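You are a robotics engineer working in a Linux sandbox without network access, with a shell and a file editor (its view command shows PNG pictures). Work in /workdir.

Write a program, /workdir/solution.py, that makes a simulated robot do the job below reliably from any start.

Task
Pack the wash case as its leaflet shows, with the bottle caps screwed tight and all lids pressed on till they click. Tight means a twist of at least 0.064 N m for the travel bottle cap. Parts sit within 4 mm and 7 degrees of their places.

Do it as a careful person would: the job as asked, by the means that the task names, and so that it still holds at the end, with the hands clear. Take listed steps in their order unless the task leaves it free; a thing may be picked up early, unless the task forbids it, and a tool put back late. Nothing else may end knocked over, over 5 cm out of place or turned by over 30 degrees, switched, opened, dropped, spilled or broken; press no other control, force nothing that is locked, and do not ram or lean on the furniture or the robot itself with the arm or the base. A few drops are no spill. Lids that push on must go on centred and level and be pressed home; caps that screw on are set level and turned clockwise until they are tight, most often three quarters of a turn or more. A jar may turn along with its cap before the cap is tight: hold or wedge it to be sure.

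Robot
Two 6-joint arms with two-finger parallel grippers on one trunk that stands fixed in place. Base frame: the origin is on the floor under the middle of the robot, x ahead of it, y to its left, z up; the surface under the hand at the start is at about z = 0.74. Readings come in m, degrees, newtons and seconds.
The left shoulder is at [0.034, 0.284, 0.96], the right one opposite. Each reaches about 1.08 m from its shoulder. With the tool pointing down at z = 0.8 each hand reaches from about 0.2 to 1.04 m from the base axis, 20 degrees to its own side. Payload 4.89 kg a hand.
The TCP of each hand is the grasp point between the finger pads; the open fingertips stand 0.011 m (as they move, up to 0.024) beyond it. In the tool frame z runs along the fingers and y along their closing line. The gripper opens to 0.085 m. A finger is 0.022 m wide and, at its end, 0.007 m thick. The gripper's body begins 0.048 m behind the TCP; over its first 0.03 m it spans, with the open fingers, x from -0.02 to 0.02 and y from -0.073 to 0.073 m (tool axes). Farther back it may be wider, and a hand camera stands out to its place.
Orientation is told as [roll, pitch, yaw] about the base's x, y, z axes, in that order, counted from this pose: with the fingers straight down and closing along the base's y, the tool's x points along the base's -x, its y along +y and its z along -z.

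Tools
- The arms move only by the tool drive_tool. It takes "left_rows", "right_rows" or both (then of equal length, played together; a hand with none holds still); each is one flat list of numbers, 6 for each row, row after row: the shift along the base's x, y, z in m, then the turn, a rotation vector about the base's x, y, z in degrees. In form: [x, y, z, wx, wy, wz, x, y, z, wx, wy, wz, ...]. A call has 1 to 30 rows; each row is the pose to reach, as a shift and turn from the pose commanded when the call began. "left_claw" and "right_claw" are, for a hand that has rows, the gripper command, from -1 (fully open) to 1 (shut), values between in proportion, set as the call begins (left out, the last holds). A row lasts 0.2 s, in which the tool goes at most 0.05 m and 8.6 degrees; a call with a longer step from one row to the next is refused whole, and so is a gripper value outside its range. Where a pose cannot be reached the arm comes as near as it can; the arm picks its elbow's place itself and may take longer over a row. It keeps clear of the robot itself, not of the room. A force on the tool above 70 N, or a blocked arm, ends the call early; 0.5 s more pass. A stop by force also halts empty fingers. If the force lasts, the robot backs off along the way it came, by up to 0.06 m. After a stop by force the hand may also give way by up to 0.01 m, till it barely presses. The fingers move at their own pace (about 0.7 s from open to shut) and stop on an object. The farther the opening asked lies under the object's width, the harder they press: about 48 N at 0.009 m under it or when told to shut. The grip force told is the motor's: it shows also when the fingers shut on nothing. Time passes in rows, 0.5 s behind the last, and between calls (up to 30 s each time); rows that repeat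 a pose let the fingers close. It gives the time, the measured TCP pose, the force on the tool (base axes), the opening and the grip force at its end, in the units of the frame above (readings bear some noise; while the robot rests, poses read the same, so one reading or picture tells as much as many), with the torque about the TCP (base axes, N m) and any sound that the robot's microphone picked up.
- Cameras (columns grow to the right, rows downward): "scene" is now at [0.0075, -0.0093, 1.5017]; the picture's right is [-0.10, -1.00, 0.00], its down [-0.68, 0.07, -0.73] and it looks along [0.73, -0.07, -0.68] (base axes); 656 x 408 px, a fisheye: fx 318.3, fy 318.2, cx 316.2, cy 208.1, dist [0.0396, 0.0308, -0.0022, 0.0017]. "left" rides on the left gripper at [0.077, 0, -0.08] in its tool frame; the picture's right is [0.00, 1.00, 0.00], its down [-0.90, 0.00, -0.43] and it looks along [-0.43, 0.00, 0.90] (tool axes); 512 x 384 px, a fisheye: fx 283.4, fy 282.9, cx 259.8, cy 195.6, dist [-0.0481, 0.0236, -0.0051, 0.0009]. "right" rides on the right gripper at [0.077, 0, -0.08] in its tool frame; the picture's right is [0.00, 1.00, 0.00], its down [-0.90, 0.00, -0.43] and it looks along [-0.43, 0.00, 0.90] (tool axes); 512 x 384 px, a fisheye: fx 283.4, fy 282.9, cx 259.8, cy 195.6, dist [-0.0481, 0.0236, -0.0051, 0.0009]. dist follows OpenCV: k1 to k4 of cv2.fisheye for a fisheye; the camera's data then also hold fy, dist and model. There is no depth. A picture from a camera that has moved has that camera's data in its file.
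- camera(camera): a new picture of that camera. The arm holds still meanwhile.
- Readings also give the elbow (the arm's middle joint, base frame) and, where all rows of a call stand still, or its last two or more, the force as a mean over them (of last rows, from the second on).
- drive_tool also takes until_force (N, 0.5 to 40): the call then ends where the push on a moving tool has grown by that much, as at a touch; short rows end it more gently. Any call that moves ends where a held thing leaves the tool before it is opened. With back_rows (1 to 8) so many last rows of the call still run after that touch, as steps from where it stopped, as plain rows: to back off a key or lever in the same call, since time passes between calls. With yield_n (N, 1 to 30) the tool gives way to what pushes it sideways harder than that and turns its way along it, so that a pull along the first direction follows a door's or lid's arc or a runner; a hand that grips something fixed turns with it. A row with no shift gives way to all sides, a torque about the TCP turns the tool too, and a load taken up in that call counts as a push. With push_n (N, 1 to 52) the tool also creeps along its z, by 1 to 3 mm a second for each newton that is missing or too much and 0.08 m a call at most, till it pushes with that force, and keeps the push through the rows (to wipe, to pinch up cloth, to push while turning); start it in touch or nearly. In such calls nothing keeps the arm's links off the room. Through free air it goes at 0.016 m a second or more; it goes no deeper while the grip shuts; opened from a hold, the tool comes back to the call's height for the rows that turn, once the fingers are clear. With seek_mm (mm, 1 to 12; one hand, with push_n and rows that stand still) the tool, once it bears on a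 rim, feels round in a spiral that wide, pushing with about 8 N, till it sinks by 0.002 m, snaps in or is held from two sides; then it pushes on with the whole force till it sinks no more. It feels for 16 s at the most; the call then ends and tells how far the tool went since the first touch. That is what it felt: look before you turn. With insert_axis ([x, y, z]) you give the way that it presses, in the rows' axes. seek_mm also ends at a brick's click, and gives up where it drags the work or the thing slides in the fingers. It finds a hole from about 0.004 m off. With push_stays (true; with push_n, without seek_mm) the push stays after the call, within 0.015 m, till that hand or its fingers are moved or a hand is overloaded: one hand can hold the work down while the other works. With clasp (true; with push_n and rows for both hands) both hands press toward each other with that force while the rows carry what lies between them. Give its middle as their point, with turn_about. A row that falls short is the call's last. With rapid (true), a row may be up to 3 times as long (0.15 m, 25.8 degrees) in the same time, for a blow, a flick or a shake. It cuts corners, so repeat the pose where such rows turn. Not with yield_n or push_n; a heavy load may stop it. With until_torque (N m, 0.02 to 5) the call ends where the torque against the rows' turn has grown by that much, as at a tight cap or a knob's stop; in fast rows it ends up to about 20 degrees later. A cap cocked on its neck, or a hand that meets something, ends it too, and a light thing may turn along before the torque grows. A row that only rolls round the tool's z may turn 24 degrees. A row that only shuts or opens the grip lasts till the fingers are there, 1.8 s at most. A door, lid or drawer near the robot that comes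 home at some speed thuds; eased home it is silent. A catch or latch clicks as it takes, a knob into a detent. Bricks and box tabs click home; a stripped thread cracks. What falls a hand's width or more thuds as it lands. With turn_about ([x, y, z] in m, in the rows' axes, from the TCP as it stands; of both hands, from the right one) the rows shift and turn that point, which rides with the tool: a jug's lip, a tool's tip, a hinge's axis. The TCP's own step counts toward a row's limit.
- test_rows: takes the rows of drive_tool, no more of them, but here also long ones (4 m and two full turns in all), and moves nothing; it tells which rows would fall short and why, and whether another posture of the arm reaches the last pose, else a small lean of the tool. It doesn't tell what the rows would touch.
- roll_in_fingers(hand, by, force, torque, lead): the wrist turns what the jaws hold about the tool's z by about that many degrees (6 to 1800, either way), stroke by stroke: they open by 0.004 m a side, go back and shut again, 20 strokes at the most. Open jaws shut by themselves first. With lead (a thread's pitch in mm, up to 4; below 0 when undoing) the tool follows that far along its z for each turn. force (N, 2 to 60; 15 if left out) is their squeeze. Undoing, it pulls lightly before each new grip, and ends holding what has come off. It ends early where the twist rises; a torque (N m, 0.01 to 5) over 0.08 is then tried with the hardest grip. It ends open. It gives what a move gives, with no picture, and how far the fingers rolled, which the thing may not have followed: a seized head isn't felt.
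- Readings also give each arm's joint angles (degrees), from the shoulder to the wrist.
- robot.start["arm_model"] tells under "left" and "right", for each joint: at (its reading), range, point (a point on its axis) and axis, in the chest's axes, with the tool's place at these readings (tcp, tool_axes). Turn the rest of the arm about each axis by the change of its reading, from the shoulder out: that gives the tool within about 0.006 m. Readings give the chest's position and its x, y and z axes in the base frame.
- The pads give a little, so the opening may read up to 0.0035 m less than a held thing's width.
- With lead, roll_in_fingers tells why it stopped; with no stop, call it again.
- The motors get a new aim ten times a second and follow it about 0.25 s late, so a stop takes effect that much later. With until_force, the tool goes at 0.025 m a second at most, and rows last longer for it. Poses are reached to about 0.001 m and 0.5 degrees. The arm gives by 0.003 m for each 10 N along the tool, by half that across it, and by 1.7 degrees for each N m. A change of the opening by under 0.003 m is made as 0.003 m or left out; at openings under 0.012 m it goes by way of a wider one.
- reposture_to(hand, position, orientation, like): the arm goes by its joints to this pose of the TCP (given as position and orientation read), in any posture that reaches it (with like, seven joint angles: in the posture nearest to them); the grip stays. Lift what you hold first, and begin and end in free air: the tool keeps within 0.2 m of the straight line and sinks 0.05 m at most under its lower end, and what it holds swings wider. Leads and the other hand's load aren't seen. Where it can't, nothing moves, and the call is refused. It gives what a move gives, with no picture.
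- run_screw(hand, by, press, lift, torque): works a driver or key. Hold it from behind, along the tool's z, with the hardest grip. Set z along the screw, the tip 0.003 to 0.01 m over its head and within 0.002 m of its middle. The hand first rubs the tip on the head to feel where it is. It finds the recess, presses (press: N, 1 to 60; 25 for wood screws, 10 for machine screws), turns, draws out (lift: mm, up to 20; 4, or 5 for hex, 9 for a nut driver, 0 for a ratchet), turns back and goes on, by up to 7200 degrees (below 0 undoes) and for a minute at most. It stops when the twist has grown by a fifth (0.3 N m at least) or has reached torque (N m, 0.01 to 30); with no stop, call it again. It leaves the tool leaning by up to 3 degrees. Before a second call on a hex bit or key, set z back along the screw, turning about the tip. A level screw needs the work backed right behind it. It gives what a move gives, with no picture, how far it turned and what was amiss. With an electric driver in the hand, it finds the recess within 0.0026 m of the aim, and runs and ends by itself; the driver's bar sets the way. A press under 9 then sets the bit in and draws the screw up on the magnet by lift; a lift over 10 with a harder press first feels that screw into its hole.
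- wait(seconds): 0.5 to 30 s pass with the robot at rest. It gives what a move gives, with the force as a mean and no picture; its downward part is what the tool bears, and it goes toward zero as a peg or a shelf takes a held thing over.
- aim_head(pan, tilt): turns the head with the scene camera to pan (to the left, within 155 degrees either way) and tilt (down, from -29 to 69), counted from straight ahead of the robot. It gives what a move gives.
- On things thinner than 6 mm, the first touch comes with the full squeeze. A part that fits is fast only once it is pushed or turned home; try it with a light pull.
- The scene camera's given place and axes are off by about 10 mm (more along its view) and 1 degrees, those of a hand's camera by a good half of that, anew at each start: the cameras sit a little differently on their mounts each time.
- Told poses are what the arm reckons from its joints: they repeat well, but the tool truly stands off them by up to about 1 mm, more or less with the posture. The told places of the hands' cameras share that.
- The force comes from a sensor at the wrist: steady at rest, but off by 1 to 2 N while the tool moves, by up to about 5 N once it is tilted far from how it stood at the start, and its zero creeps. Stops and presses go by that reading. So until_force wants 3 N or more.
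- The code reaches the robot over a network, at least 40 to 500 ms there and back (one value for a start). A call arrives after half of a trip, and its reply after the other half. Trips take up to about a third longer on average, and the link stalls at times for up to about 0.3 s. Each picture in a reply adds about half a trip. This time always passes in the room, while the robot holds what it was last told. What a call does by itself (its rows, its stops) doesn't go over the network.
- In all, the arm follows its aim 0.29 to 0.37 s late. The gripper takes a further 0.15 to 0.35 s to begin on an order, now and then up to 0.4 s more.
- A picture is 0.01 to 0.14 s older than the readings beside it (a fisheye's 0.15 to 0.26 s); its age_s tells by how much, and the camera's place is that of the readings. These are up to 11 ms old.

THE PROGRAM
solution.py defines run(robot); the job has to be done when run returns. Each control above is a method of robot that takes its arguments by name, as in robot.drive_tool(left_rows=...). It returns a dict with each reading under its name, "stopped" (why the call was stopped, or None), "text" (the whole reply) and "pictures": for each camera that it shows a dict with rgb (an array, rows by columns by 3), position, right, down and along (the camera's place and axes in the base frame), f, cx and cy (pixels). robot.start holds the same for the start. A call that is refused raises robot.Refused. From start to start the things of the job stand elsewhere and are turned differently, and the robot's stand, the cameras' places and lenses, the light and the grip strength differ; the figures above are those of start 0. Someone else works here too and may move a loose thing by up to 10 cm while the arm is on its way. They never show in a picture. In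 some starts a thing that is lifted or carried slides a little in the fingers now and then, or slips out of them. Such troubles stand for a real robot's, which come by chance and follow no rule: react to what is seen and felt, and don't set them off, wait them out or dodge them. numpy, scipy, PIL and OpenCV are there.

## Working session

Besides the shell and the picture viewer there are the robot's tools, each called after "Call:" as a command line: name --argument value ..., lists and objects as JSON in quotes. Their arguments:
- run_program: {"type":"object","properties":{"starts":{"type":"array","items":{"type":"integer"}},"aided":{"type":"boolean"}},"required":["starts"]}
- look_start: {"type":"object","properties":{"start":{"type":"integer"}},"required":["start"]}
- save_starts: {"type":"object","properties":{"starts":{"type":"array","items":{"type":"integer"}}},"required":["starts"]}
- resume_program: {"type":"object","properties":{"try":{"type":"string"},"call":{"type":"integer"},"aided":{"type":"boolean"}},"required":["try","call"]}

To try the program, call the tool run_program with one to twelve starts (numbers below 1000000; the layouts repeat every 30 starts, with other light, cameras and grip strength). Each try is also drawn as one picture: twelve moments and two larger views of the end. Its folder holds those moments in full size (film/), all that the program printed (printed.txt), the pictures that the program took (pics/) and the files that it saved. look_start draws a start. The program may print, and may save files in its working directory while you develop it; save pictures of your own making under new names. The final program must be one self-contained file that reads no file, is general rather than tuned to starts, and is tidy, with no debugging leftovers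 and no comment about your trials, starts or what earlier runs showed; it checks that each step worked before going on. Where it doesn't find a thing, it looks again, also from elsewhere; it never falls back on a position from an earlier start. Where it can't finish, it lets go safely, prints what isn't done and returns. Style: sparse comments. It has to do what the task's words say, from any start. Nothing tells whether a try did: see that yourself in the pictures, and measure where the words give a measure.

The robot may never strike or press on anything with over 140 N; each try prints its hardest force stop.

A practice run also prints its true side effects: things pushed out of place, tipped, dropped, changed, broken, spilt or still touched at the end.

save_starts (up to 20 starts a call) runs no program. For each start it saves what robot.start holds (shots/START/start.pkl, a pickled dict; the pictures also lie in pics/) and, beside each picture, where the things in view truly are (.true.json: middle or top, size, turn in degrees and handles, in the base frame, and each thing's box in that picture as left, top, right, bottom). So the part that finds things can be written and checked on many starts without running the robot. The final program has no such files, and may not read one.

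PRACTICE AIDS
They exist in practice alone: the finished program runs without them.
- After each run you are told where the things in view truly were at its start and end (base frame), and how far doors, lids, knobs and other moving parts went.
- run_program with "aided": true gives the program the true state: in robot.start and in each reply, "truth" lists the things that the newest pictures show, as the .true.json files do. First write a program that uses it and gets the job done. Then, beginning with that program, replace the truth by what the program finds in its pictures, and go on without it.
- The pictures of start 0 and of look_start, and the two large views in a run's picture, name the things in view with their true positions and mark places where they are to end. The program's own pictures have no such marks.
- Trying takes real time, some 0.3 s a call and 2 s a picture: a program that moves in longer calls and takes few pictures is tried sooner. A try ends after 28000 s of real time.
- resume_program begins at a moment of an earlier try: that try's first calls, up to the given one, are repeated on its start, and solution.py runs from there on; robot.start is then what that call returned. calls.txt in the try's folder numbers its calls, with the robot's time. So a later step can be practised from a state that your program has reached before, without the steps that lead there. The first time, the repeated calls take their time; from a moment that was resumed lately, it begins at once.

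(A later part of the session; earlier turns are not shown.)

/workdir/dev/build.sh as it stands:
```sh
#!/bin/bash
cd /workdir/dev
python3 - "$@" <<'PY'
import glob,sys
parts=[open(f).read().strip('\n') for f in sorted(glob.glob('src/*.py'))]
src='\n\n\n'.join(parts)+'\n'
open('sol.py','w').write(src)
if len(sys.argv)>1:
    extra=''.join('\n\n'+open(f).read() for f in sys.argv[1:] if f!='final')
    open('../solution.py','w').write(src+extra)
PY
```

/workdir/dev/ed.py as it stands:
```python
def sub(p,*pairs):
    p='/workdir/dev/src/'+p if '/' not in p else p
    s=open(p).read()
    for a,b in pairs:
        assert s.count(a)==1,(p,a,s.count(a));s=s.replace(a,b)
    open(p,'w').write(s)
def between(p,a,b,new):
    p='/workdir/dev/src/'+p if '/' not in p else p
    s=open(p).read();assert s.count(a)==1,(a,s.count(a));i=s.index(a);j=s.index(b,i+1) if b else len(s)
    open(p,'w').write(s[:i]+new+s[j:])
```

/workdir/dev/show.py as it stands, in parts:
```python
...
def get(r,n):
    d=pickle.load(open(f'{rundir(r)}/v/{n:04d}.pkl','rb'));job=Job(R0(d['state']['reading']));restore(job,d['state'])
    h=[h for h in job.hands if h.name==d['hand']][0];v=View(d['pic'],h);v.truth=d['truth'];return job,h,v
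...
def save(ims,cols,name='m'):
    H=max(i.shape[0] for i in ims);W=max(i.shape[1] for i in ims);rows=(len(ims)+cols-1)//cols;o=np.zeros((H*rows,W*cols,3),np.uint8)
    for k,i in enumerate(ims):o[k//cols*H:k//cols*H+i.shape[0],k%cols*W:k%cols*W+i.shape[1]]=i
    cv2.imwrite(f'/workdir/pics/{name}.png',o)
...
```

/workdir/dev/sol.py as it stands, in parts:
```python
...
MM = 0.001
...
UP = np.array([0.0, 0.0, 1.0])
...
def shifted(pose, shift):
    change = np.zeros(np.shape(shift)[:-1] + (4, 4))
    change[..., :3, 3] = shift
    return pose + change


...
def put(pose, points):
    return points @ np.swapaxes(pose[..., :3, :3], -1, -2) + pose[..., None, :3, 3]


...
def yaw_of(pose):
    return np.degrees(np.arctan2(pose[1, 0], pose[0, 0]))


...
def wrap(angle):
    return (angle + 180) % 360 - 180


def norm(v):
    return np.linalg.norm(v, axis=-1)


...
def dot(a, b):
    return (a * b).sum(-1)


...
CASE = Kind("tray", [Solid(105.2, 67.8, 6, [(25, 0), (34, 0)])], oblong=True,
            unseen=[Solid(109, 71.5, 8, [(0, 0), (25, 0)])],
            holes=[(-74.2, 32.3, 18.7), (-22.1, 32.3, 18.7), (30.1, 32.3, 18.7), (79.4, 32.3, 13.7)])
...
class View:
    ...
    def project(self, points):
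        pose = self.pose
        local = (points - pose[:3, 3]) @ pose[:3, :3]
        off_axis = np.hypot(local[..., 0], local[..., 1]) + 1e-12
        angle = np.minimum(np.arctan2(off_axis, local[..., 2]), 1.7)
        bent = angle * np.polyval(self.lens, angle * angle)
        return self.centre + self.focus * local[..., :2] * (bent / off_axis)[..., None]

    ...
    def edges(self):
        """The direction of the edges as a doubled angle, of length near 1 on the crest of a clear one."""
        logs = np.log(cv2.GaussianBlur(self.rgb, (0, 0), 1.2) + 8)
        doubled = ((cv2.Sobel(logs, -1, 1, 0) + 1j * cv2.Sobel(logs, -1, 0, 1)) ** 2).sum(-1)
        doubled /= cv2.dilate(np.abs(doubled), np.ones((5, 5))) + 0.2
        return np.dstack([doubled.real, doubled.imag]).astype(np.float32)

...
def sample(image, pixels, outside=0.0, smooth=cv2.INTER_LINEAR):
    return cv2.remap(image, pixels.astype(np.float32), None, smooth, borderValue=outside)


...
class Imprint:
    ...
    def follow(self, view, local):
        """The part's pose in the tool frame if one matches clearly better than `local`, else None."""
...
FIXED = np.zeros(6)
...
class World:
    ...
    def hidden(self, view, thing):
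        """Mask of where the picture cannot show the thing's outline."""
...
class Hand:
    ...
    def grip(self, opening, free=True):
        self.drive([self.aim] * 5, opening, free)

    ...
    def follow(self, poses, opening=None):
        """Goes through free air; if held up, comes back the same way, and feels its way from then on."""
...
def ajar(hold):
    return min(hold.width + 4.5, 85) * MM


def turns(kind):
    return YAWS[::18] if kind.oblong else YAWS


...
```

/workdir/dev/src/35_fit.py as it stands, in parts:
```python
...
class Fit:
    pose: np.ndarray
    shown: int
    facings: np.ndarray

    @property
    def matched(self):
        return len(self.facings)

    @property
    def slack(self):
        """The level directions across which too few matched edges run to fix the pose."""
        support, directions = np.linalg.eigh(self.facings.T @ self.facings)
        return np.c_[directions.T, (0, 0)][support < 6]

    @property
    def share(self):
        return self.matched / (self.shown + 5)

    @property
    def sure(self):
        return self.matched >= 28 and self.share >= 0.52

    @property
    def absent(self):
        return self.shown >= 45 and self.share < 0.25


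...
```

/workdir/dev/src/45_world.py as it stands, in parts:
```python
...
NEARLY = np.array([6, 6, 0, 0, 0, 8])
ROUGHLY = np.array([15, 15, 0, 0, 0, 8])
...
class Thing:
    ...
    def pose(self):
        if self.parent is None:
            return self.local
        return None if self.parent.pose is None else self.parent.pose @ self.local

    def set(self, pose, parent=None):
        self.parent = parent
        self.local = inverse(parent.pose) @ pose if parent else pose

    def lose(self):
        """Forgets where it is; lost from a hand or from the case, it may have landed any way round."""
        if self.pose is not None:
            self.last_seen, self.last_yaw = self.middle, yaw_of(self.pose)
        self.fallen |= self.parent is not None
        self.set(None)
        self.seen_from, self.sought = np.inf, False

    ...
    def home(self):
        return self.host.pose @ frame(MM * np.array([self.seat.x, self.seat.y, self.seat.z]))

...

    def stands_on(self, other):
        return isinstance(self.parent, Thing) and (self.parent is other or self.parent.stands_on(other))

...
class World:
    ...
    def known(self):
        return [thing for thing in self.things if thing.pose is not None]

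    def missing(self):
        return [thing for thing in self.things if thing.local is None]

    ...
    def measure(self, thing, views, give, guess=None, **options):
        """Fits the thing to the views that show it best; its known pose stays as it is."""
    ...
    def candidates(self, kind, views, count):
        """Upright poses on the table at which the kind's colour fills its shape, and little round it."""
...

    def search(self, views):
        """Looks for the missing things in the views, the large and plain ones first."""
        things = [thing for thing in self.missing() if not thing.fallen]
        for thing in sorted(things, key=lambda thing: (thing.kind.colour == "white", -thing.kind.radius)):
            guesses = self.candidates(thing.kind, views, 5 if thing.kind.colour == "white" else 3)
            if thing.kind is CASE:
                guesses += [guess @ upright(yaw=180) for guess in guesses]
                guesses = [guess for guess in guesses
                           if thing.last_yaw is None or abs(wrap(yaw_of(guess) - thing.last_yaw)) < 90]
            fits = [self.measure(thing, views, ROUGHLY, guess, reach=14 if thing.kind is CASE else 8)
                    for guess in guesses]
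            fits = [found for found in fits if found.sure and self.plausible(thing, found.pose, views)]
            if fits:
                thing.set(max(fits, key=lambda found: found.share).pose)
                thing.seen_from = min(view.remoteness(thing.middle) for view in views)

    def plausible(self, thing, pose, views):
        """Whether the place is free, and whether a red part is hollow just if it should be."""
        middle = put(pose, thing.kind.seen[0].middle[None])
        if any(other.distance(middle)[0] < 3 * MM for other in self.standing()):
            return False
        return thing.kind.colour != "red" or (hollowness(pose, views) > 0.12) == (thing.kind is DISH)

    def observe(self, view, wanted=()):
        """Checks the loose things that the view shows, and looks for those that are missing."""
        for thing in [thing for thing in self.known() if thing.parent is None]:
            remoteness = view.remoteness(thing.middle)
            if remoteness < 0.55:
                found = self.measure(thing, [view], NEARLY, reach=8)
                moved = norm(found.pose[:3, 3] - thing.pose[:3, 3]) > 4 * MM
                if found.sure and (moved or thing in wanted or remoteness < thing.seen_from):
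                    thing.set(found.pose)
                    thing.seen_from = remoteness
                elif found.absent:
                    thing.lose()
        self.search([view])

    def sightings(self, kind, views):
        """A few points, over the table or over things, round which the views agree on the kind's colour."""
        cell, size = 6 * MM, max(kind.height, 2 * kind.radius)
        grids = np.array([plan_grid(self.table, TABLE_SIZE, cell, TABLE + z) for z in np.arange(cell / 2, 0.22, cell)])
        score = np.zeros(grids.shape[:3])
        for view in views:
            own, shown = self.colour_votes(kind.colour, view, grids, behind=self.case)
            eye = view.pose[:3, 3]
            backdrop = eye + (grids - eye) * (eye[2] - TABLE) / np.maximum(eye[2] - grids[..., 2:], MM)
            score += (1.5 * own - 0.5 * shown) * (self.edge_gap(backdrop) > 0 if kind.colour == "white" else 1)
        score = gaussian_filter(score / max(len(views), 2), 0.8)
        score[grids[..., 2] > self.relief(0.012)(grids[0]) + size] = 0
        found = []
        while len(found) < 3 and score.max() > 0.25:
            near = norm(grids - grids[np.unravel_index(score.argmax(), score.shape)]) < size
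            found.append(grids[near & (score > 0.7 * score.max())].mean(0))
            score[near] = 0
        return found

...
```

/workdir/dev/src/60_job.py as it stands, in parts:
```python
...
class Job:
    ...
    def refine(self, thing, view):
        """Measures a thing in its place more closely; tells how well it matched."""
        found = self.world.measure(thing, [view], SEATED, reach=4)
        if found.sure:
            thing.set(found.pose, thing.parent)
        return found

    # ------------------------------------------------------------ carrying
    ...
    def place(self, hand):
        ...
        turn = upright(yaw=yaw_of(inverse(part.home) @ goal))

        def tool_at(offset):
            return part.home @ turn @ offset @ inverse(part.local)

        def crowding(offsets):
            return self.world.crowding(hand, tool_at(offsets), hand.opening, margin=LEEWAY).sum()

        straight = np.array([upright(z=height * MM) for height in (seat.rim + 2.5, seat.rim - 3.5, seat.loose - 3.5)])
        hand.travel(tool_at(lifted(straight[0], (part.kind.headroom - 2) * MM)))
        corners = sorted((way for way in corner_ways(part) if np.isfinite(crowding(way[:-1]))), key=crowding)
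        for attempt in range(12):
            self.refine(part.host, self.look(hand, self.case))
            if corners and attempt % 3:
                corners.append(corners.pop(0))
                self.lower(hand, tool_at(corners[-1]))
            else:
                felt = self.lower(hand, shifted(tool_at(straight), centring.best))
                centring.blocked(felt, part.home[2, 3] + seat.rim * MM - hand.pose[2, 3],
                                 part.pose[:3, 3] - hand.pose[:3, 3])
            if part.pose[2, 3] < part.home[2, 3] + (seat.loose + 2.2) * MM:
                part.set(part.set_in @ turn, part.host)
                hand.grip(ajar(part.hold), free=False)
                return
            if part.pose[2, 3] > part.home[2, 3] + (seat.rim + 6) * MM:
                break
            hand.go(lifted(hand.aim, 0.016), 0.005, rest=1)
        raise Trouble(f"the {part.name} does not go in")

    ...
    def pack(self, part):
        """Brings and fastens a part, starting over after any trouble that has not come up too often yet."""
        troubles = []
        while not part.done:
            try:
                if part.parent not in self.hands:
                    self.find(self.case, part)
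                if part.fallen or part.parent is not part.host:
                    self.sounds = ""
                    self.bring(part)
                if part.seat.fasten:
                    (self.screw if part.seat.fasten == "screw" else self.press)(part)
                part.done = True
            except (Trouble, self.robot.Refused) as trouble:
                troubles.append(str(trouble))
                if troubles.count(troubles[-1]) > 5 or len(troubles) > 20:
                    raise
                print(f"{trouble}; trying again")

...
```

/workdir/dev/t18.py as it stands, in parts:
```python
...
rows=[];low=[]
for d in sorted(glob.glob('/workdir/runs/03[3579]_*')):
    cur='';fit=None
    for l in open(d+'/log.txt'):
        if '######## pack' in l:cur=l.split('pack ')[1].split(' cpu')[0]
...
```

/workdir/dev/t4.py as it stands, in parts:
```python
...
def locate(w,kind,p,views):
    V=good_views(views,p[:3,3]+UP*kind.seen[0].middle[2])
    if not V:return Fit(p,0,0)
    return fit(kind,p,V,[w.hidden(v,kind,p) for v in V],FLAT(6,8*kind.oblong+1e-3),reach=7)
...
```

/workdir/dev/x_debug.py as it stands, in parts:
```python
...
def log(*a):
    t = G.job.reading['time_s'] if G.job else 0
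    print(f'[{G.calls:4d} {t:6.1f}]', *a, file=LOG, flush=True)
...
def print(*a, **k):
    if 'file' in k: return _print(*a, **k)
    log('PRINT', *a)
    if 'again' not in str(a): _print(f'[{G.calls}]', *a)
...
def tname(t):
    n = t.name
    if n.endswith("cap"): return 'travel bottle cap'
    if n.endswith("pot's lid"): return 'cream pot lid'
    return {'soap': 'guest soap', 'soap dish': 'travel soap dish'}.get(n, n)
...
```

```bash
cd /workdir/dev; python3 - <<'E'
from ed import *
sub('35_fit.py',
("[support < 6]","[support < 8]"),
("return self.shown >= 45 and self.share < 0.25","return self.shown >= 45 and self.share < (0.4 if self.shown >= 100 else 0.25)"))
between('45_world.py','    def search(self, views):','    def plausible(','''    def locate(self, thing, views):
        """The best firm fit of a missing thing, upright anywhere on the table, or None."""
        guesses = self.candidates(thing.kind, views, 5 if thing.kind.colour == "white" else 3)
        if thing is self.case:
            guesses = [guess @ turn for guess in guesses for turn in turns(CASE)
                       if thing.last_yaw is None or abs(wrap(yaw_of(guess @ turn) - thing.last_yaw)) < 90]
        fits = [self.measure(thing, views, ROUGHLY, guess, reach=14 if thing is self.case else 8) for guess in guesses]
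        fits = [found for found in fits
                if found.sure and not found.slack.size and self.plausible(thing, found.pose, views)]
        return max(fits, key=lambda found: found.share, default=None)

    def search(self, views):
        """Looks for the missing things in the views, the large and plain ones first."""
        things = [thing for thing in self.missing() if not thing.fallen]
        for thing in sorted(things, key=lambda thing: (thing.kind.colour == "white", -thing.kind.radius)):
            found = self.locate(thing, views)
            if found:
                thing.set(found.pose)
                thing.seen_from = min(view.remoteness(thing.middle) for view in views)

''')
between('45_world.py','    def observe(self, view, wanted=()):','    def sightings(','''    def observe(self, view, wanted=()):
        """Checks the loose things that the view shows, and looks for those that are missing."""
        for thing in self.known():
            if thing.parent is None and view.remoteness(thing.middle) < 0.55:
                self.track(thing, view, thing in wanted)
        self.search([view])

    def track(self, thing, view, wanted):
        before, remoteness = thing.pose, view.remoteness(thing.middle)
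        found = self.measure(thing, [view], NEARLY, reach=8)
        if thing.kind.oblong and not thing.fallen and found.shown >= 60 and found.share < 0.72:
            # A shoved thing still matches with the edges that run its way, so a fresh search gets to compete.
            thing.lose()
            rival = self.locate(thing, [view])
            thing.set(before)
            found = rival if rival and rival.share > found.share + 0.15 else found
        shift = found.pose[:3, 3] - before[:3, 3]
        unfounded = found.slack.T @ found.slack @ shift
        if thing is self.case:
            news = norm(shift - unfounded) > 10 * MM
        else:
            news = norm(shift - unfounded) > 4 * MM or remoteness < thing.seen_from
        if found.sure and (wanted or news):
            thing.set(shifted(found.pose, -unfounded))
            thing.seen_from = remoteness
        elif found.absent:
            thing.lose()

''')
sub('45_world.py',
("""    def stands_on(self, other):""",'''    def recentre(self):
        """Drops the offsets from their seats that fits gave it and its host, as these hold the case's error too."""
        if self.host:
            self.local[:2, 3] = MM * self.seat.x, MM * self.seat.y
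            self.host.recentre()

    def stands_on(self, other):'''))
sub('60_job.py',
("""        if found.sure:
            thing.set(found.pose, thing.parent)
        return found
""","""        if found.sure and thing.host:
            thing.set(shifted(found.pose, -found.unfounded(thing.pose)), thing.parent)
        return found
"""),
("(seat.rim + 2.5, seat.rim - 3.5, seat.loose - 3.5)])","(seat.rim + 2.5, seat.rim - 3.5, seat.loose - 6.5)])"),
("""            if part.pose[2, 3] < part.home[2, 3] + (seat.loose + 2.2) * MM:
                part.set(part.set_in @ turn, part.host)
                hand.grip(ajar(part.hold), free=False)
                return
            if part.pose[2, 3] > part.home[2, 3] + (seat.rim + 6) * MM:
                break
""","""            height = (part.pose[2, 3] - part.home[2, 3]) / MM
            if not seat.loose - 5 < height < seat.rim + 6:
                break
            if height < seat.loose + 2.2:
                part.set(part.set_in @ turn, part.host)
                hand.grip(ajar(part.hold), free=False)
                return
"""),
("""                    (self.screw if part.seat.fasten == "screw" else self.press)(part)
""","""                    (self.screw if part.seat.fasten == "screw" else self.press)(part)
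                    part.recentre()
"""))
between('35_fit.py','    @property\n    def slack','    @property\n    def share','''    @property
    def slack(self):
        """The level directions across which too few matched edges run to fix the pose."""
        support, directions = np.linalg.eigh(self.facings.T @ self.facings)
        return np.c_[directions.T, (0, 0)][support < 8]

    def update(self, before):
        """The pose found, but where `before` has it along the slack directions."""
        return shifted(self.pose, self.slack.T @ self.slack @ (before - self.pose)[:3, 3])

''')
sub('60_job.py',("thing.set(shifted(found.pose, -found.unfounded(thing.pose)), thing.parent)","thing.set(found.update(thing.pose), thing.parent)"))
between('45_world.py','        shift = found.pose[:3, 3] - before[:3, 3]','            thing.seen_from = remoteness\n        elif','''        pose = found.update(before)
        shift = norm(pose[:3, 3] - before[:3, 3])
        news = shift > 10 * MM if thing is self.case else shift > 4 * MM or remoteness < thing.seen_from
        if found.sure and (wanted or news):
            thing.set(pose)
''')
E
./build.sh; cat > t23.py <<'E'
from show import *
import time
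def chk(r,n,wanted=True):
    job,h,v=get(r,n);w=job.world;c=job.case;T=[u for u in v.truth if u['name']=='wash case'][0]
    e0=(c.pose[:2,3]-T['centre'][:2])*1e3;t0=time.time();w.observe(v,(c,) if wanted else ())
    print(r,n,'before',e0.round(1),'after',None if c.pose is None else ((c.pose[:2,3]-T['centre'][:2])*1e3).round(1),round(time.time()-t0,1),[t.name for t in w.missing()])
for n in(40,47,54,75,77,85,89,101,109,111,124,134):chk('039_start138',n)
for n in(55,58,61):chk('037_start21',n,False)
for n in(65,71):chk('037_start21',n)
for n in(246,248):chk('033_start29',n)
for n in(633,641,649,695):chk('037_start17',n)
chk('039_start120',460);chk('039_start136',472);chk('039_start130',50)
E
python3 t23.py
```

```text
039_start138 40 before [10.1 45.1] after [ 0.4 -0.5] 0.2 []
039_start138 47 before [10.1 45.1] after [ 0.5 -0.4] 0.1 []
039_start138 54 before [10.1 45.1] after [ 0.3 -0.8] 0.1 []
039_start138 75 before [10.1 46.1] after [0.2 0.2] 0.1 []
039_start138 77 before [ 6.2 51.7] after [0.2 0.1] 0.1 []
039_start138 85 before [ 6.2 52.7] after [0.2 0.1] 0.1 []
039_start138 89 before [ 6.2 51.7] after [-0.3  0.2] 0.3 []
039_start138 101 before [ 5.8 51.8] after [0.1 0.6] 0.1 []
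039_start138 109 before [ 6.3 52.3] after [0.1 0.2] 0.1 []
039_start138 111 before [ 6.3 52. ] after [-0.3  0.3] 0.1 []
039_start138 124 before [ 5.9 51.9] after [-0.3  0.3] 0.1 []
039_start138 134 before [ 5.8 52. ] after [-0.5  0.7] 0.1 []
037_start21 55 before [-0. -0.] after [-0. -0.] 0.1 []
037_start21 58 before [-0.3 -5.4] after [-0.3 -5.4] 0.1 []
037_start21 61 before [-0.3 -5.4] after [-0.3 -5.4] 0.1 []
037_start21 65 before [-5.6 -9.5] after [0.2 0.1] 0.0 []
037_start21 71 before [-5.6 -9.5] after [0.3 0. ] 0.0 []
033_start29 246 before [ 1.1 13.3] after [ 0.8 -0.1] 0.1 []
033_start29 248 before [-14.3   7.9] after None 0.2 ['wash case']
037_start17 633 before [-1.  -0.3] after [-0.5 -0.1] 0.1 []
037_start17 641 before [ 8.  -2.3] after [0. 0.] 0.1 []
037_start17 649 before [ 5. -2.] after [ 5. -2.] 0.1 []
037_start17 695 before [-2.2  2.8] after [-2.2  2.8] 0.0 []
039_start120 460 before [0.8 1.1] after [-0.6  1.1] 0.1 []
039_start136 472 before [-0.2  0.3] after [-0.9  0.1] 0.1 []
039_start130 50 before [0.2 0.2] after [-0.5 -1.1] 0.1 []
```

```bash
cd /workdir/dev; cat > t24.py <<'E'
from show import *
ims=[]
for r,n in(('037_start17',649),('037_start17',695),('037_start17',627)):
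    job,h,v=get(r,n);w=job.world;c=job.case
    f=w.measure(c,[v],NEARLY,reach=8);print(f.matched,f.shown,np.linalg.eigh(f.facings.T@f.facings),(f.pose-c.pose)[:3,3]*1e3)
    ims.append(edges(v,CASE,f.pose,w.hidden(v,c),s=1.2,size=520))
save(ims,3)
E
python3 t24.py
```

```text
50 93 EighResult(eigenvalues=array([13.605, 36.395]), eigenvectors=array([[-0.066, -0.998],
       [-0.998,  0.066]])) [-4.386  1.269 -0.   ]
13 21 EighResult(eigenvalues=array([4.189, 8.811]), eigenvectors=array([[-0.929, -0.37 ],
       [-0.37 ,  0.929]])) [ 2.364 -2.974  0.   ]
63 67 EighResult(eigenvalues=array([12.353, 50.647]), eigenvectors=array([[-0.008, -1.   ],
       [-1.   ,  0.008]])) [0.976 0.122 0.   ]
```

View /workdir/pics/m.png

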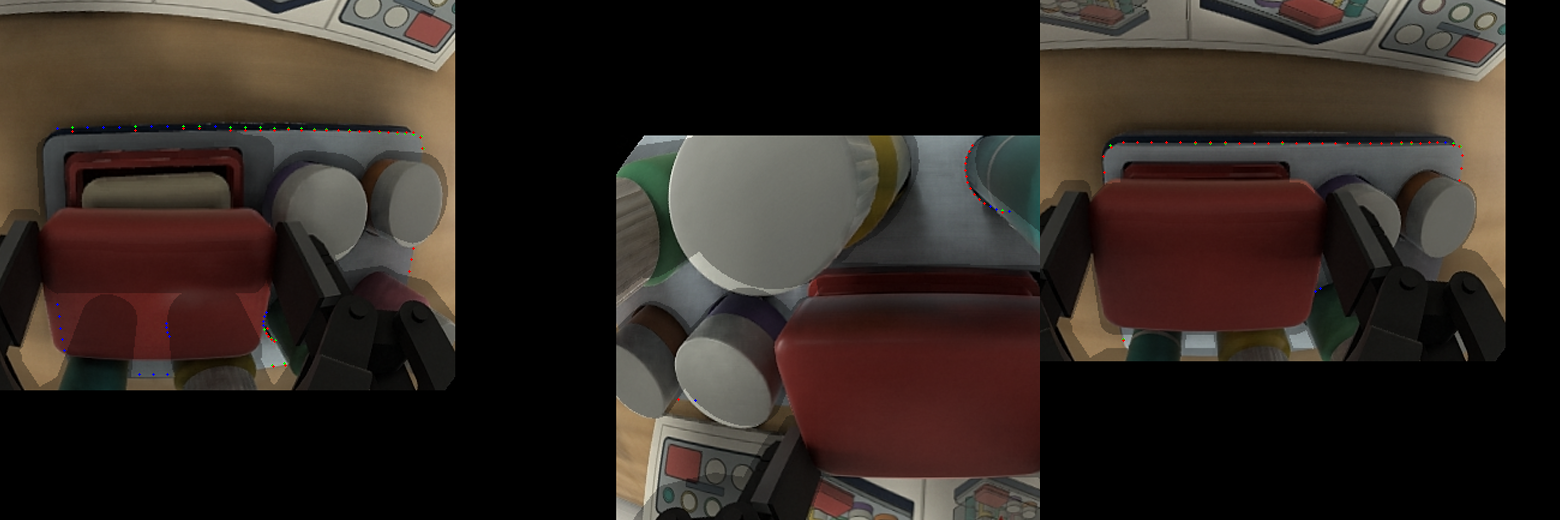

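```bash
cd /workdir/dev; cat > t25.py <<'E'
from show import *
import re
for d in sorted(glob.glob('/workdir/runs/03[3579]_*')):
    r=d.split('/')[-1];last={}
    for l in open(d+'/log.txt'):
        if 'SLID?' not in l:continue
        n=int(l[1:5]);job,h,v=get(r,n);p=h.load;w=job.world
        T=[u for u in v.truth if u['name']==tname(p)]
        if not T:continue
        def err(loc):
            c=put(h.pose@loc,UP[None]*p.kind.height/2)[0];return min(norm(c-u['centre']) for u in T)*1e3
        s=p.imprint.follow(v,p.local)
        if s is None:continue
        f=[w.measure(p,[v],FIXED,h.pose@loc,reach=2,lenient=True) for loc in (p.local,s)]
        e=v.edges();m=[dot(sample(e,v.project(put(v.tool@loc[None],p.imprint.points))),p.imprint.edges).mean()/dot(p.imprint.edges,p.imprint.edges).mean() for loc in(p.local,s)]
        e0,e1=err(p.local),err(s);took=f[1].share>f[0].share
        if abs(e0-e1)>1.5:print(r[1:3],r[9:],n,p.name[-9:],f'err {e0:.0f}->{e1:.0f} share {f[0].share:.2f}->{f[1].share:.2f} match {m[0]:.2f}->{m[1]:.2f}','' if took==(e1<e0) else 'WRONG')
E
python3 t25.py
```

```text
Traceback (most recent call last):
  File "/workdir/dev/t25.py", line 12, in <module>
    s=p.imprint.follow(v,p.local)
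  File "/workdir/dev/sol.py", line 563, in follow
    for steps, size in (((self.range, 13, 8), 1.0), ((3, 3, 3), 0.3)):
                          ^^^^^^^^^^
AttributeError: 'Imprint' object has no attribute 'range'
```

```bash
cd /workdir/dev; ls; wc -l src/*.py; awk 'length>120' src/*.py; cat build.sh; cat cfg.json; ls /workdir
```

```text
b1.pkl
b1.py
b2.py
b3.py
b4.py
ba.py
build.sh
c1.pkl
c2.pkl
cam.py
carries.pkl
cfg.json
col0.py
conf.py
data.py
e1.py
e10.py
e11.py
e12.py
e2.py
e3.py
e4.py
e5.py
e6.py
e7.py
e8.py
e9.py
ed.py
endoff.py
ev.sh
fake.py
fallen.py
flip.py
grips.py
h1.pkl
h2.pkl
h3.pkl
held.py
hist.py
ins.py
k0left.npy
kin.py
leaf.py
lg.sh
lib0.py
lib1.py
mont.py
mv.py
o1.txt
o2.txt
r1.py
raw.py
reach.py
reach_bad.pkl
rp.py
scat.py
show.py
sl2.pkl
sl2.py
sl3.py
slides.py
sol.py
src
src_bak1
src_bak2
src_bak3
src_bak4
survey.pkl
t1.py
t10.py
t11.py
t12.py
t13.py
t14.py
t15.py
t16.py
t17.py
t18.py
t19.py
t2.py
t20.py
t21.py
t22.py
t23.py
t24.py
t25.py
t3.py
t4.py
t5.py
t6.py
t7.py
t8.py
t9.py
t_table.py
tables.pkl
tones.pkl
viz.py
x_corner.py
x_debug.py
x_drop.py
x_e1.py
x_reach.py
x_seek.py
x_survey.py
  113 src/10_base.py
  136 src/20_parts.py
  118 src/30_view.py
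  196 src/35_fit.py
   95 src/40_arm.py
  412 src/45_world.py
  223 src/50_hand.py
  123 src/55_plan.py
  501 src/60_job.py
 1917 total
#!/bin/bash
cd /workdir/dev
python3 - "$@" <<'PY'
import glob,sys
parts=[open(f).read().strip('\n') for f in sorted(glob.glob('src/*.py'))]
src='\n\n\n'.join(parts)+'\n'
open('sol.py','w').write(src)
if len(sys.argv)>1:
    extra=''.join('\n\n'+open(f).read() for f in sys.argv[1:] if f!='final')
    open('../solution.py','w').write(src+extra)
PY
{}
dev
lay.py
lay2.py
pics
runs
shots
solution.py
start0
```

```bash
cd /workdir/dev; cat src/10_base.py src/20_parts.py src/30_view.py
```

```text
"""Packs the wash case as its leaflet shows, guided by the hand cameras and by touch."""
from dataclasses import dataclass, field
from functools import lru_cache

import cv2
import numpy as np
from scipy.ndimage import gaussian_filter, gaussian_filter1d
from scipy.sparse import csgraph, csr_matrix
from scipy.spatial.transform import Rotation

MM = 0.001
TABLE = 0.74
UP = np.array([0.0, 0.0, 1.0])
FINGERS_DOWN = np.diag([-1.0, 1.0, -1.0, 1.0])


class Trouble(Exception):
    """A step did not work out."""


class Moved(Trouble):
    """Things no longer stand as they did when the step was planned."""


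class NoWay(Trouble):
    """There is no clear way to a pose; the hand has not set off."""


# ---------------------------------------------------------------- poses

def frame(shift=(0, 0, 0), turn=(0, 0, 0)):
    """Pose from a shift in metres and a rotation vector in degrees."""
    pose = np.eye(4)
    pose[:3, :3] = cv2.Rodrigues(np.radians(np.asarray(turn, float)))[0]
    pose[:3, 3] = shift
    return pose


def upright(x=0.0, y=0.0, z=0.0, yaw=0.0):
    return frame((x, y, z), (0, 0, yaw))


def tool_pose(position, yaw, pitch=0.0, roll=0.0):
    return upright(*position, yaw) @ frame(turn=(0, pitch, 0)) @ frame(turn=(roll, 0, 0)) @ FINGERS_DOWN


def tool_angles(pose):
    return Rotation.from_matrix((pose @ FINGERS_DOWN)[:3, :3]).as_euler("ZYX", degrees=True)


def shifted(pose, shift):
    change = np.zeros(np.shape(shift)[:-1] + (4, 4))
    change[..., :3, 3] = shift
    return pose + change


def lifted(pose, height):
    return shifted(pose, np.multiply.outer(height, UP))


def backed_off(tool, height):
    """A tool pose lifted without moving along its closing line."""
    closing = tool[..., :3, 1]
    way = UP - closing * closing[..., 2:]
    return shifted(tool, way * height / way[..., 2:])


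def nudged(pose, shift, turn):
    """The pose shifted along, and turned in its place about, the base's axes."""
    return frame(pose[:3, 3] + shift, turn) @ shifted(pose, -pose[:3, 3])


def turn_between(a, b):
    return Rotation.from_matrix(b[:3, :3] @ a[:3, :3].T).as_rotvec(degrees=True)


def put(pose, points):
    return points @ np.swapaxes(pose[..., :3, :3], -1, -2) + pose[..., None, :3, 3]


def lowest(pose, points):
    return put(pose, points)[..., 2].min(-1)


def highest(pose, points):
    return put(pose, points)[..., 2].max(-1)


def yaw_of(pose):
    return np.degrees(np.arctan2(pose[1, 0], pose[0, 0]))


def lean_of(pose):
    return np.degrees(np.arccos(np.clip(pose[2, 2], -1, 1)))


def wrap(angle):
    return (angle + 180) % 360 - 180


def norm(v):
    return np.linalg.norm(v, axis=-1)


def unit(v):
    return v / np.maximum(norm(v), 1e-12)[..., None]


def dot(a, b):
    return (a * b).sum(-1)


inverse = np.linalg.inv
# ---------------------------------------------------------------- the things, in millimetres

CIRCLE = np.array([(np.cos(angle), np.sin(angle)) for angle in (np.arange(40) + 0.5) * np.pi / 20])


class Solid:
    """A rounded box or cylinder; each level is a height and how far the side is set in there."""

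    def __init__(self, half_x, half_y, radius, levels, x=0.0, y=0.0):
        corners = np.sign(CIRCLE) * (half_x - radius, half_y - radius) + (x, y)
        self.points = MM * np.vstack([np.c_[corners + (radius - inset) * CIRCLE, np.full(40, z)]
                                      for z, inset in levels])
        low, high = levels[0][0], levels[-1][0]
        self.middle = MM * np.array([x, y, (low + high) / 2])
        self.core = MM * np.array([half_x - radius, half_y - radius])
        self.radius, self.half_height = MM * radius, MM * (high - low) / 2

    def distance(self, points):
        offset = np.abs(points - self.middle)
        x, y = offset[..., 0] - self.core[0], offset[..., 1] - self.core[1]
        side = np.hypot(np.maximum(x, 0), np.maximum(y, 0)) + np.minimum(np.maximum(x, y), 0) - self.radius
        top = offset[..., 2] - self.half_height
        return np.hypot(np.maximum(side, 0), np.maximum(top, 0)) + np.minimum(np.maximum(side, top), 0)

    def skin(self):
        """Points all over the surface, on the faces as well as at the corners."""
        axes = [np.linspace(-half, half, int(half / 0.01) + 2) for half in (*self.core + self.radius, self.half_height)]
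        grid = self.middle + np.stack(np.meshgrid(*axes), -1).reshape(-1, 3)
        return np.vstack([self.points[::2], grid[np.abs(self.distance(grid)) < MM]])

    def ring(self, inset, z):
        half = self.core + self.radius
        round_it = CIRCLE / np.abs(CIRCLE).max(1, keepdims=True) if self.core.any() else CIRCLE
        return np.c_[round_it * (half - inset * MM), np.full(len(CIRCLE), z * MM)]


def cylinder(radius, levels, x=0.0, y=0.0):
    return Solid(radius, radius, radius, levels, x, y)


@dataclass
class Hold:
    """A way to grip a part: its width there, the height of the fingertips, the way across it."""
    width: float
    tips: float
    yaw: float = 0.0
    aside: float = 0.0
    cost: float = 0.0


@dataclass
class Kind:
    colour: str
    seen: list
    holds: list = field(default_factory=list)
    squeeze: float = 8.0
    headroom: float = 12.0
    oblong: bool = False
    unseen: list = field(default_factory=list)
    holes: list = field(default_factory=list)
    # Two rings (inset, height) with a bright rim or band between them that tells one end from the other.
    mark: tuple = ()

    def __post_init__(self):
        self.solids = self.seen + self.unseen
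        self.points = np.vstack([solid.points for solid in self.solids])
        self.skin = np.vstack([solid.skin() for solid in self.solids])
        self.height = self.points[:, 2].max()
        self.radius = norm(self.points[:, :2]).max()

    def distance(self, points):
        return np.min([solid.distance(points) for solid in self.solids], axis=0)


def bottle(colour):
    return Kind(colour, [cylinder(18, [(0, 1), (1, 0), (64, 0), (70, 5)]), cylinder(10.5, [(70, 0), (83, 0)])],
                [Hold(36, 42), Hold(36, 20, cost=3), Hold(21, 72.5, cost=4)])


def pot(colour):
    return Kind(colour, [cylinder(21, [(0, 1), (1, 0), (20.5, 0)]), cylinder(17.3, [(20, 0), (27.8, 0)])],
                [Hold(42, 11.5)], squeeze=3.5, mark=((0.5, 27.8), (7, 27.8)))


TUBE = Kind("teal", [cylinder(12.6, [(0, 2), (2, 0), (94, 0), (96.8, 1.2), (98, 4)])],
            [Hold(25.5, 56), Hold(25.5, 68, cost=2), Hold(25.5, 36, cost=3), Hold(25.5, 10, cost=6)],
            headroom=22, mark=((0, 56), (0, 65)))
CAP = Kind("white", [cylinder(15, [(0, 0), (19.5, 0), (20.5, 1)])], [Hold(30, 6)], mark=((0.5, 0), (7, 0)))
POT_LID = Kind("white", [cylinder(21, [(0, 0), (15.6, 0), (16.3, 0.7)])], [Hold(42, 3.5)], mark=((0.5, 0), (7, 0)))
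DISH = Kind("red", [Solid(40, 28, 5, [(0, 1.4), (1.4, 0), (10, 0)]), Solid(36.8, 24.8, 2, [(10, 0), (18.5, 0)])],
            [Hold(73.5, 11.5, 90, aside, abs(aside) / 30) for aside in (0, -18, 18)]
            + [Hold(80, 3, 90, cost=3), Hold(56, 3, cost=12)],
            oblong=True, mark=((0.5, 18.5), (7, 18.5)))
SOAP = Kind("soap", [Solid(31, 19, 7.5, [(0, 7), (2, 2), (7, 0), (17, 0), (22, 2), (24, 7)])],
            [Hold(62, 11, 90), Hold(38, 11, cost=0.5)], squeeze=4.5, oblong=True)
DISH_LID = Kind("red", [Solid(39.9, 27.9, 5, [(0, 0.5), (0.5, 0), (17.6, 0), (20.4, 1.2), (21.6, 4)])],
                [Hold(80, 10, 90, aside, cost) for aside, cost in ((0, 0), (-19, 0.6), (19, 0.6), (-22, 5), (22, 5))]
                + [Hold(56, 10, cost=12)],
                oblong=True, mark=((0.5, 0), (7, 0)))
CASE_LID = Kind("navy", [Solid(39.1, 6.4, 1, [(105.3, 0), (114, 0)])]
                + [Solid(4.5, 6.4, 1, [(90, 0), (106, 0)], x) for x in (-34.6, 34.6)],
                [Hold(13.5, 94)], squeeze=14, headroom=22, oblong=True,
                unseen=[Solid(109, 71.5, 8, [(0, 0), (90, 0)])])
CASE = Kind("tray", [Solid(105.2, 67.8, 6, [(25, 0), (34, 0)])], oblong=True,
            unseen=[Solid(109, 71.5, 8, [(0, 0), (25, 0)])],
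            holes=[(-74.2, 32.3, 18.7), (-22.1, 32.3, 18.7), (30.1, 32.3, 18.7), (79.4, 32.3, 13.7)])


@dataclass
class Seat:
    """Where a part's foot belongs on its host; how much higher it stands on the rim, and when just set in."""
    x: float
    y: float
    z: float
    rim: float
    loose: float = 0.0
    fasten: str = ""


# The leaflet's steps in their order: name, kind, host, seat.
PACKING = [
    ("shampoo bottle", bottle("pink"), "wash case", Seat(-74.2, 32.3, 8, 26)),
    ("shower gel bottle", bottle("green"), "wash case", Seat(-22.1, 32.3, 8, 26)),
    ("conditioner bottle", bottle("yellow"), "wash case", Seat(30.1, 32.3, 8, 26)),
    *[(f"{name} bottle's cap", CAP, f"{name} bottle", Seat(0, 0, 70, 13, 5, "screw"))
      for name in ("shampoo", "shower gel", "conditioner")],
    ("toothbrush tube", TUBE, "wash case", Seat(79.4, 32.3, 5, 29)),
    ("day cream pot", pot("orange"), "wash case", Seat(-74.2, -31.1, 25, 9)),
    ("night cream pot", pot("purple"), "wash case", Seat(-19.1, -31.1, 25, 9)),
    *[(f"{name} cream pot's lid", POT_LID, f"{name} cream pot", Seat(0, 0, 22, 6, 1, "press"))
      for name in ("day", "night")],
    ("soap dish", DISH, "wash case", Seat(54.1, -31.1, 26, 8)),
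    ("soap", SOAP, "soap dish", Seat(0, 0, 5, 14, 3.5)),
    ("soap dish lid", DISH_LID, "soap dish", Seat(0, 0, 12, 7, 1, "press")),
    ("wash case lid", CASE_LID, "wash case", Seat(0, 0, 24, 10, 1, "press")),
]
# ---------------------------------------------------------------- pictures

# Log red/green and log blue/green against the table's wood: a span, its tolerance, the least brightness.
COLOURS = {
    "wood": ((0.03, -0.05), (-0.02, 0.04), 0.03, -1.0),
    "pink": ((0.12, 0.35), (0.65, 0.57), 0.06, -1.5),
    "green": ((-0.42, 0.10), (-0.95, -0.10), 0.065, -1.8),
    "yellow": ((-0.10, -0.27), (0.02, -1.30), 0.07, -1.5),
    "orange": ((0.20, -0.20), (0.50, -0.85), 0.08, -1.8),
    "peach": ((0.11, -0.02), (0.26, -0.10), 0.035, -0.4),
    "purple": ((-0.04, 0.55), (0.22, 1.15), 0.07, -1.8),
    "teal": ((-0.55, 0.27), (-1.20, 0.30), 0.065, -1.8),
    "red": ((0.32, 0.23), (1.10, 0.24), 0.07, -1.5),
    "soap": ((-0.13, 0.115), (-0.165, 0.16), 0.02, -0.8),
    "white": ((-0.16, 0.235), (-0.205, 0.285), 0.02, -0.6),
    "tray": ((-0.245, 0.33), (-0.285, 0.37), 0.02, -0.9),
    "navy": ((-0.33, 0.48), (-0.47, 0.66), 0.05, -2.2),
}

# What glare or shade can make of a colour, and how far that counts.
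ALIKE = {"white": {"soap": 0.6}, "tray": {"white": 0.6}, "red": {"pink": 0.8}, "orange": {"peach": 0.9, "red": 0.6}}


def label_colours(rgb):
    logs = np.log(cv2.GaussianBlur(rgb, (0, 0), 0.8) + 8)
    tone = np.dstack([logs[..., 0] - logs[..., 1], logs[..., 2] - logs[..., 1], logs.max(-1)])
    sample = tone[::3, ::3].reshape(-1, 3)
    sample = sample[sample[:, 2] > 3.7]
    wood = np.array([0.205, -0.30, 4.7])
    for spread in (0.2, 0.12, 0.08):
        near = norm(sample[:, :2] - wood[:2]) < spread
        if near.sum() > 100:
            wood = np.median(sample[near], axis=0)
    a, b, light = cv2.split((tone - wood).astype(np.float32))
    best = np.full(a.shape, 3.0, np.float32)
    labels = np.full(a.shape, -1, np.int8)
    for index, ((a0, b0), (a1, b1), tolerance, darkest) in enumerate(COLOURS.values()):
        da, db = a1 - a0, b1 - b0
        along = np.clip(((a - a0) * da + (b - b0) * db) / (da * da + db * db), 0, 1)
        miss = np.hypot(a - a0 - along * da, b - b0 - along * db) / tolerance
        better = (miss < best) & (light > darkest)
        best[better], labels[better] = miss[better], index
    return labels, light


def told_pose(picture):
    u, _, v = np.linalg.svd(np.c_[picture["right"], picture["down"], picture["along"]])
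    pose = frame(picture["position"])
    pose[:3, :3] = u @ v
    return pose


class View:
    """A picture with its lens and place; a hand's picture also knows where the fingers were."""

    def __init__(self, picture, hand=None):
        self.rgb = np.asarray(picture["rgb"], np.float32)
        self.labels, self.light = label_colours(self.rgb)
        self.told = told_pose(picture)
        self.focus = np.array([picture["f"], picture["fy"]])
        self.centre = np.array([picture["cx"], picture["cy"]])
        self.lens = np.r_[np.asarray(picture["dist"], float)[::-1], 1.0]
        self.hand = hand
        if hand:
            self.tool, self.opening = hand.pose, hand.opening

    @property
    def pose(self):
        return self.tool @ self.hand.mount if self.hand else self.told

    def project(self, points):
        pose = self.pose
        local = (points - pose[:3, 3]) @ pose[:3, :3]
        off_axis = np.hypot(local[..., 0], local[..., 1]) + 1e-12
        angle = np.minimum(np.arctan2(off_axis, local[..., 2]), 1.7)
        bent = angle * np.polyval(self.lens, angle * angle)
        return self.centre + self.focus * local[..., :2] * (bent / off_axis)[..., None]

    def rays(self, pixels):
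        offset = (pixels - self.centre) / self.focus
        angle = norm(offset)
        for _ in range(6):
            angle = norm(offset) / np.polyval(self.lens, angle * angle)
        return np.c_[unit(offset) * np.sin(angle)[:, None], np.cos(angle)] @ self.pose[:3, :3].T

    def edges(self):
        """The direction of the edges as a doubled angle, of length near 1 on the crest of a clear one."""
        logs = np.log(cv2.GaussianBlur(self.rgb, (0, 0), 1.2) + 8)
        doubled = ((cv2.Sobel(logs, -1, 1, 0) + 1j * cv2.Sobel(logs, -1, 0, 1)) ** 2).sum(-1)
        doubled /= cv2.dilate(np.abs(doubled), np.ones((5, 5))) + 0.2
        return np.dstack([doubled.real, doubled.imag]).astype(np.float32)

    def remoteness(self, point):
        """The distance to a point, counted longer towards the picture's edge; infinite outside it."""
        half = np.array(self.labels.shape[::-1]) / 2
        offset = self.project(point) - half
        inside = (np.abs(offset) < half).all()
        return norm(self.pose[:3, 3] - point) * (1 + (norm(offset) / 260) ** 2) if inside else np.inf

    def where(self, colour):
        weights = {colour: 1.0, **ALIKE.get(colour, {})}
        return np.array([weights.get(name, 0) for name in COLOURS] + [0], np.float32)[self.labels]

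    def cover(self, clouds, grow=0):
        """Mask of the pixels that convex point clouds cover."""
        mask = np.zeros(self.labels.shape, np.uint8)
        for cloud in clouds:
            hull = cv2.convexHull(self.project(cloud).astype(np.float32))
            cv2.fillConvexPoly(mask, np.round(hull * 8).astype(np.int32), 1, shift=3)
        return widened(mask, grow)


def widened(image, cells):
    return cv2.dilate(image, cv2.getStructuringElement(cv2.MORPH_ELLIPSE, (2 * cells + 1,) * 2))


def sample(image, pixels, outside=0.0, smooth=cv2.INTER_LINEAR):
    return cv2.remap(image, pixels.astype(np.float32), None, smooth, borderValue=outside)
```

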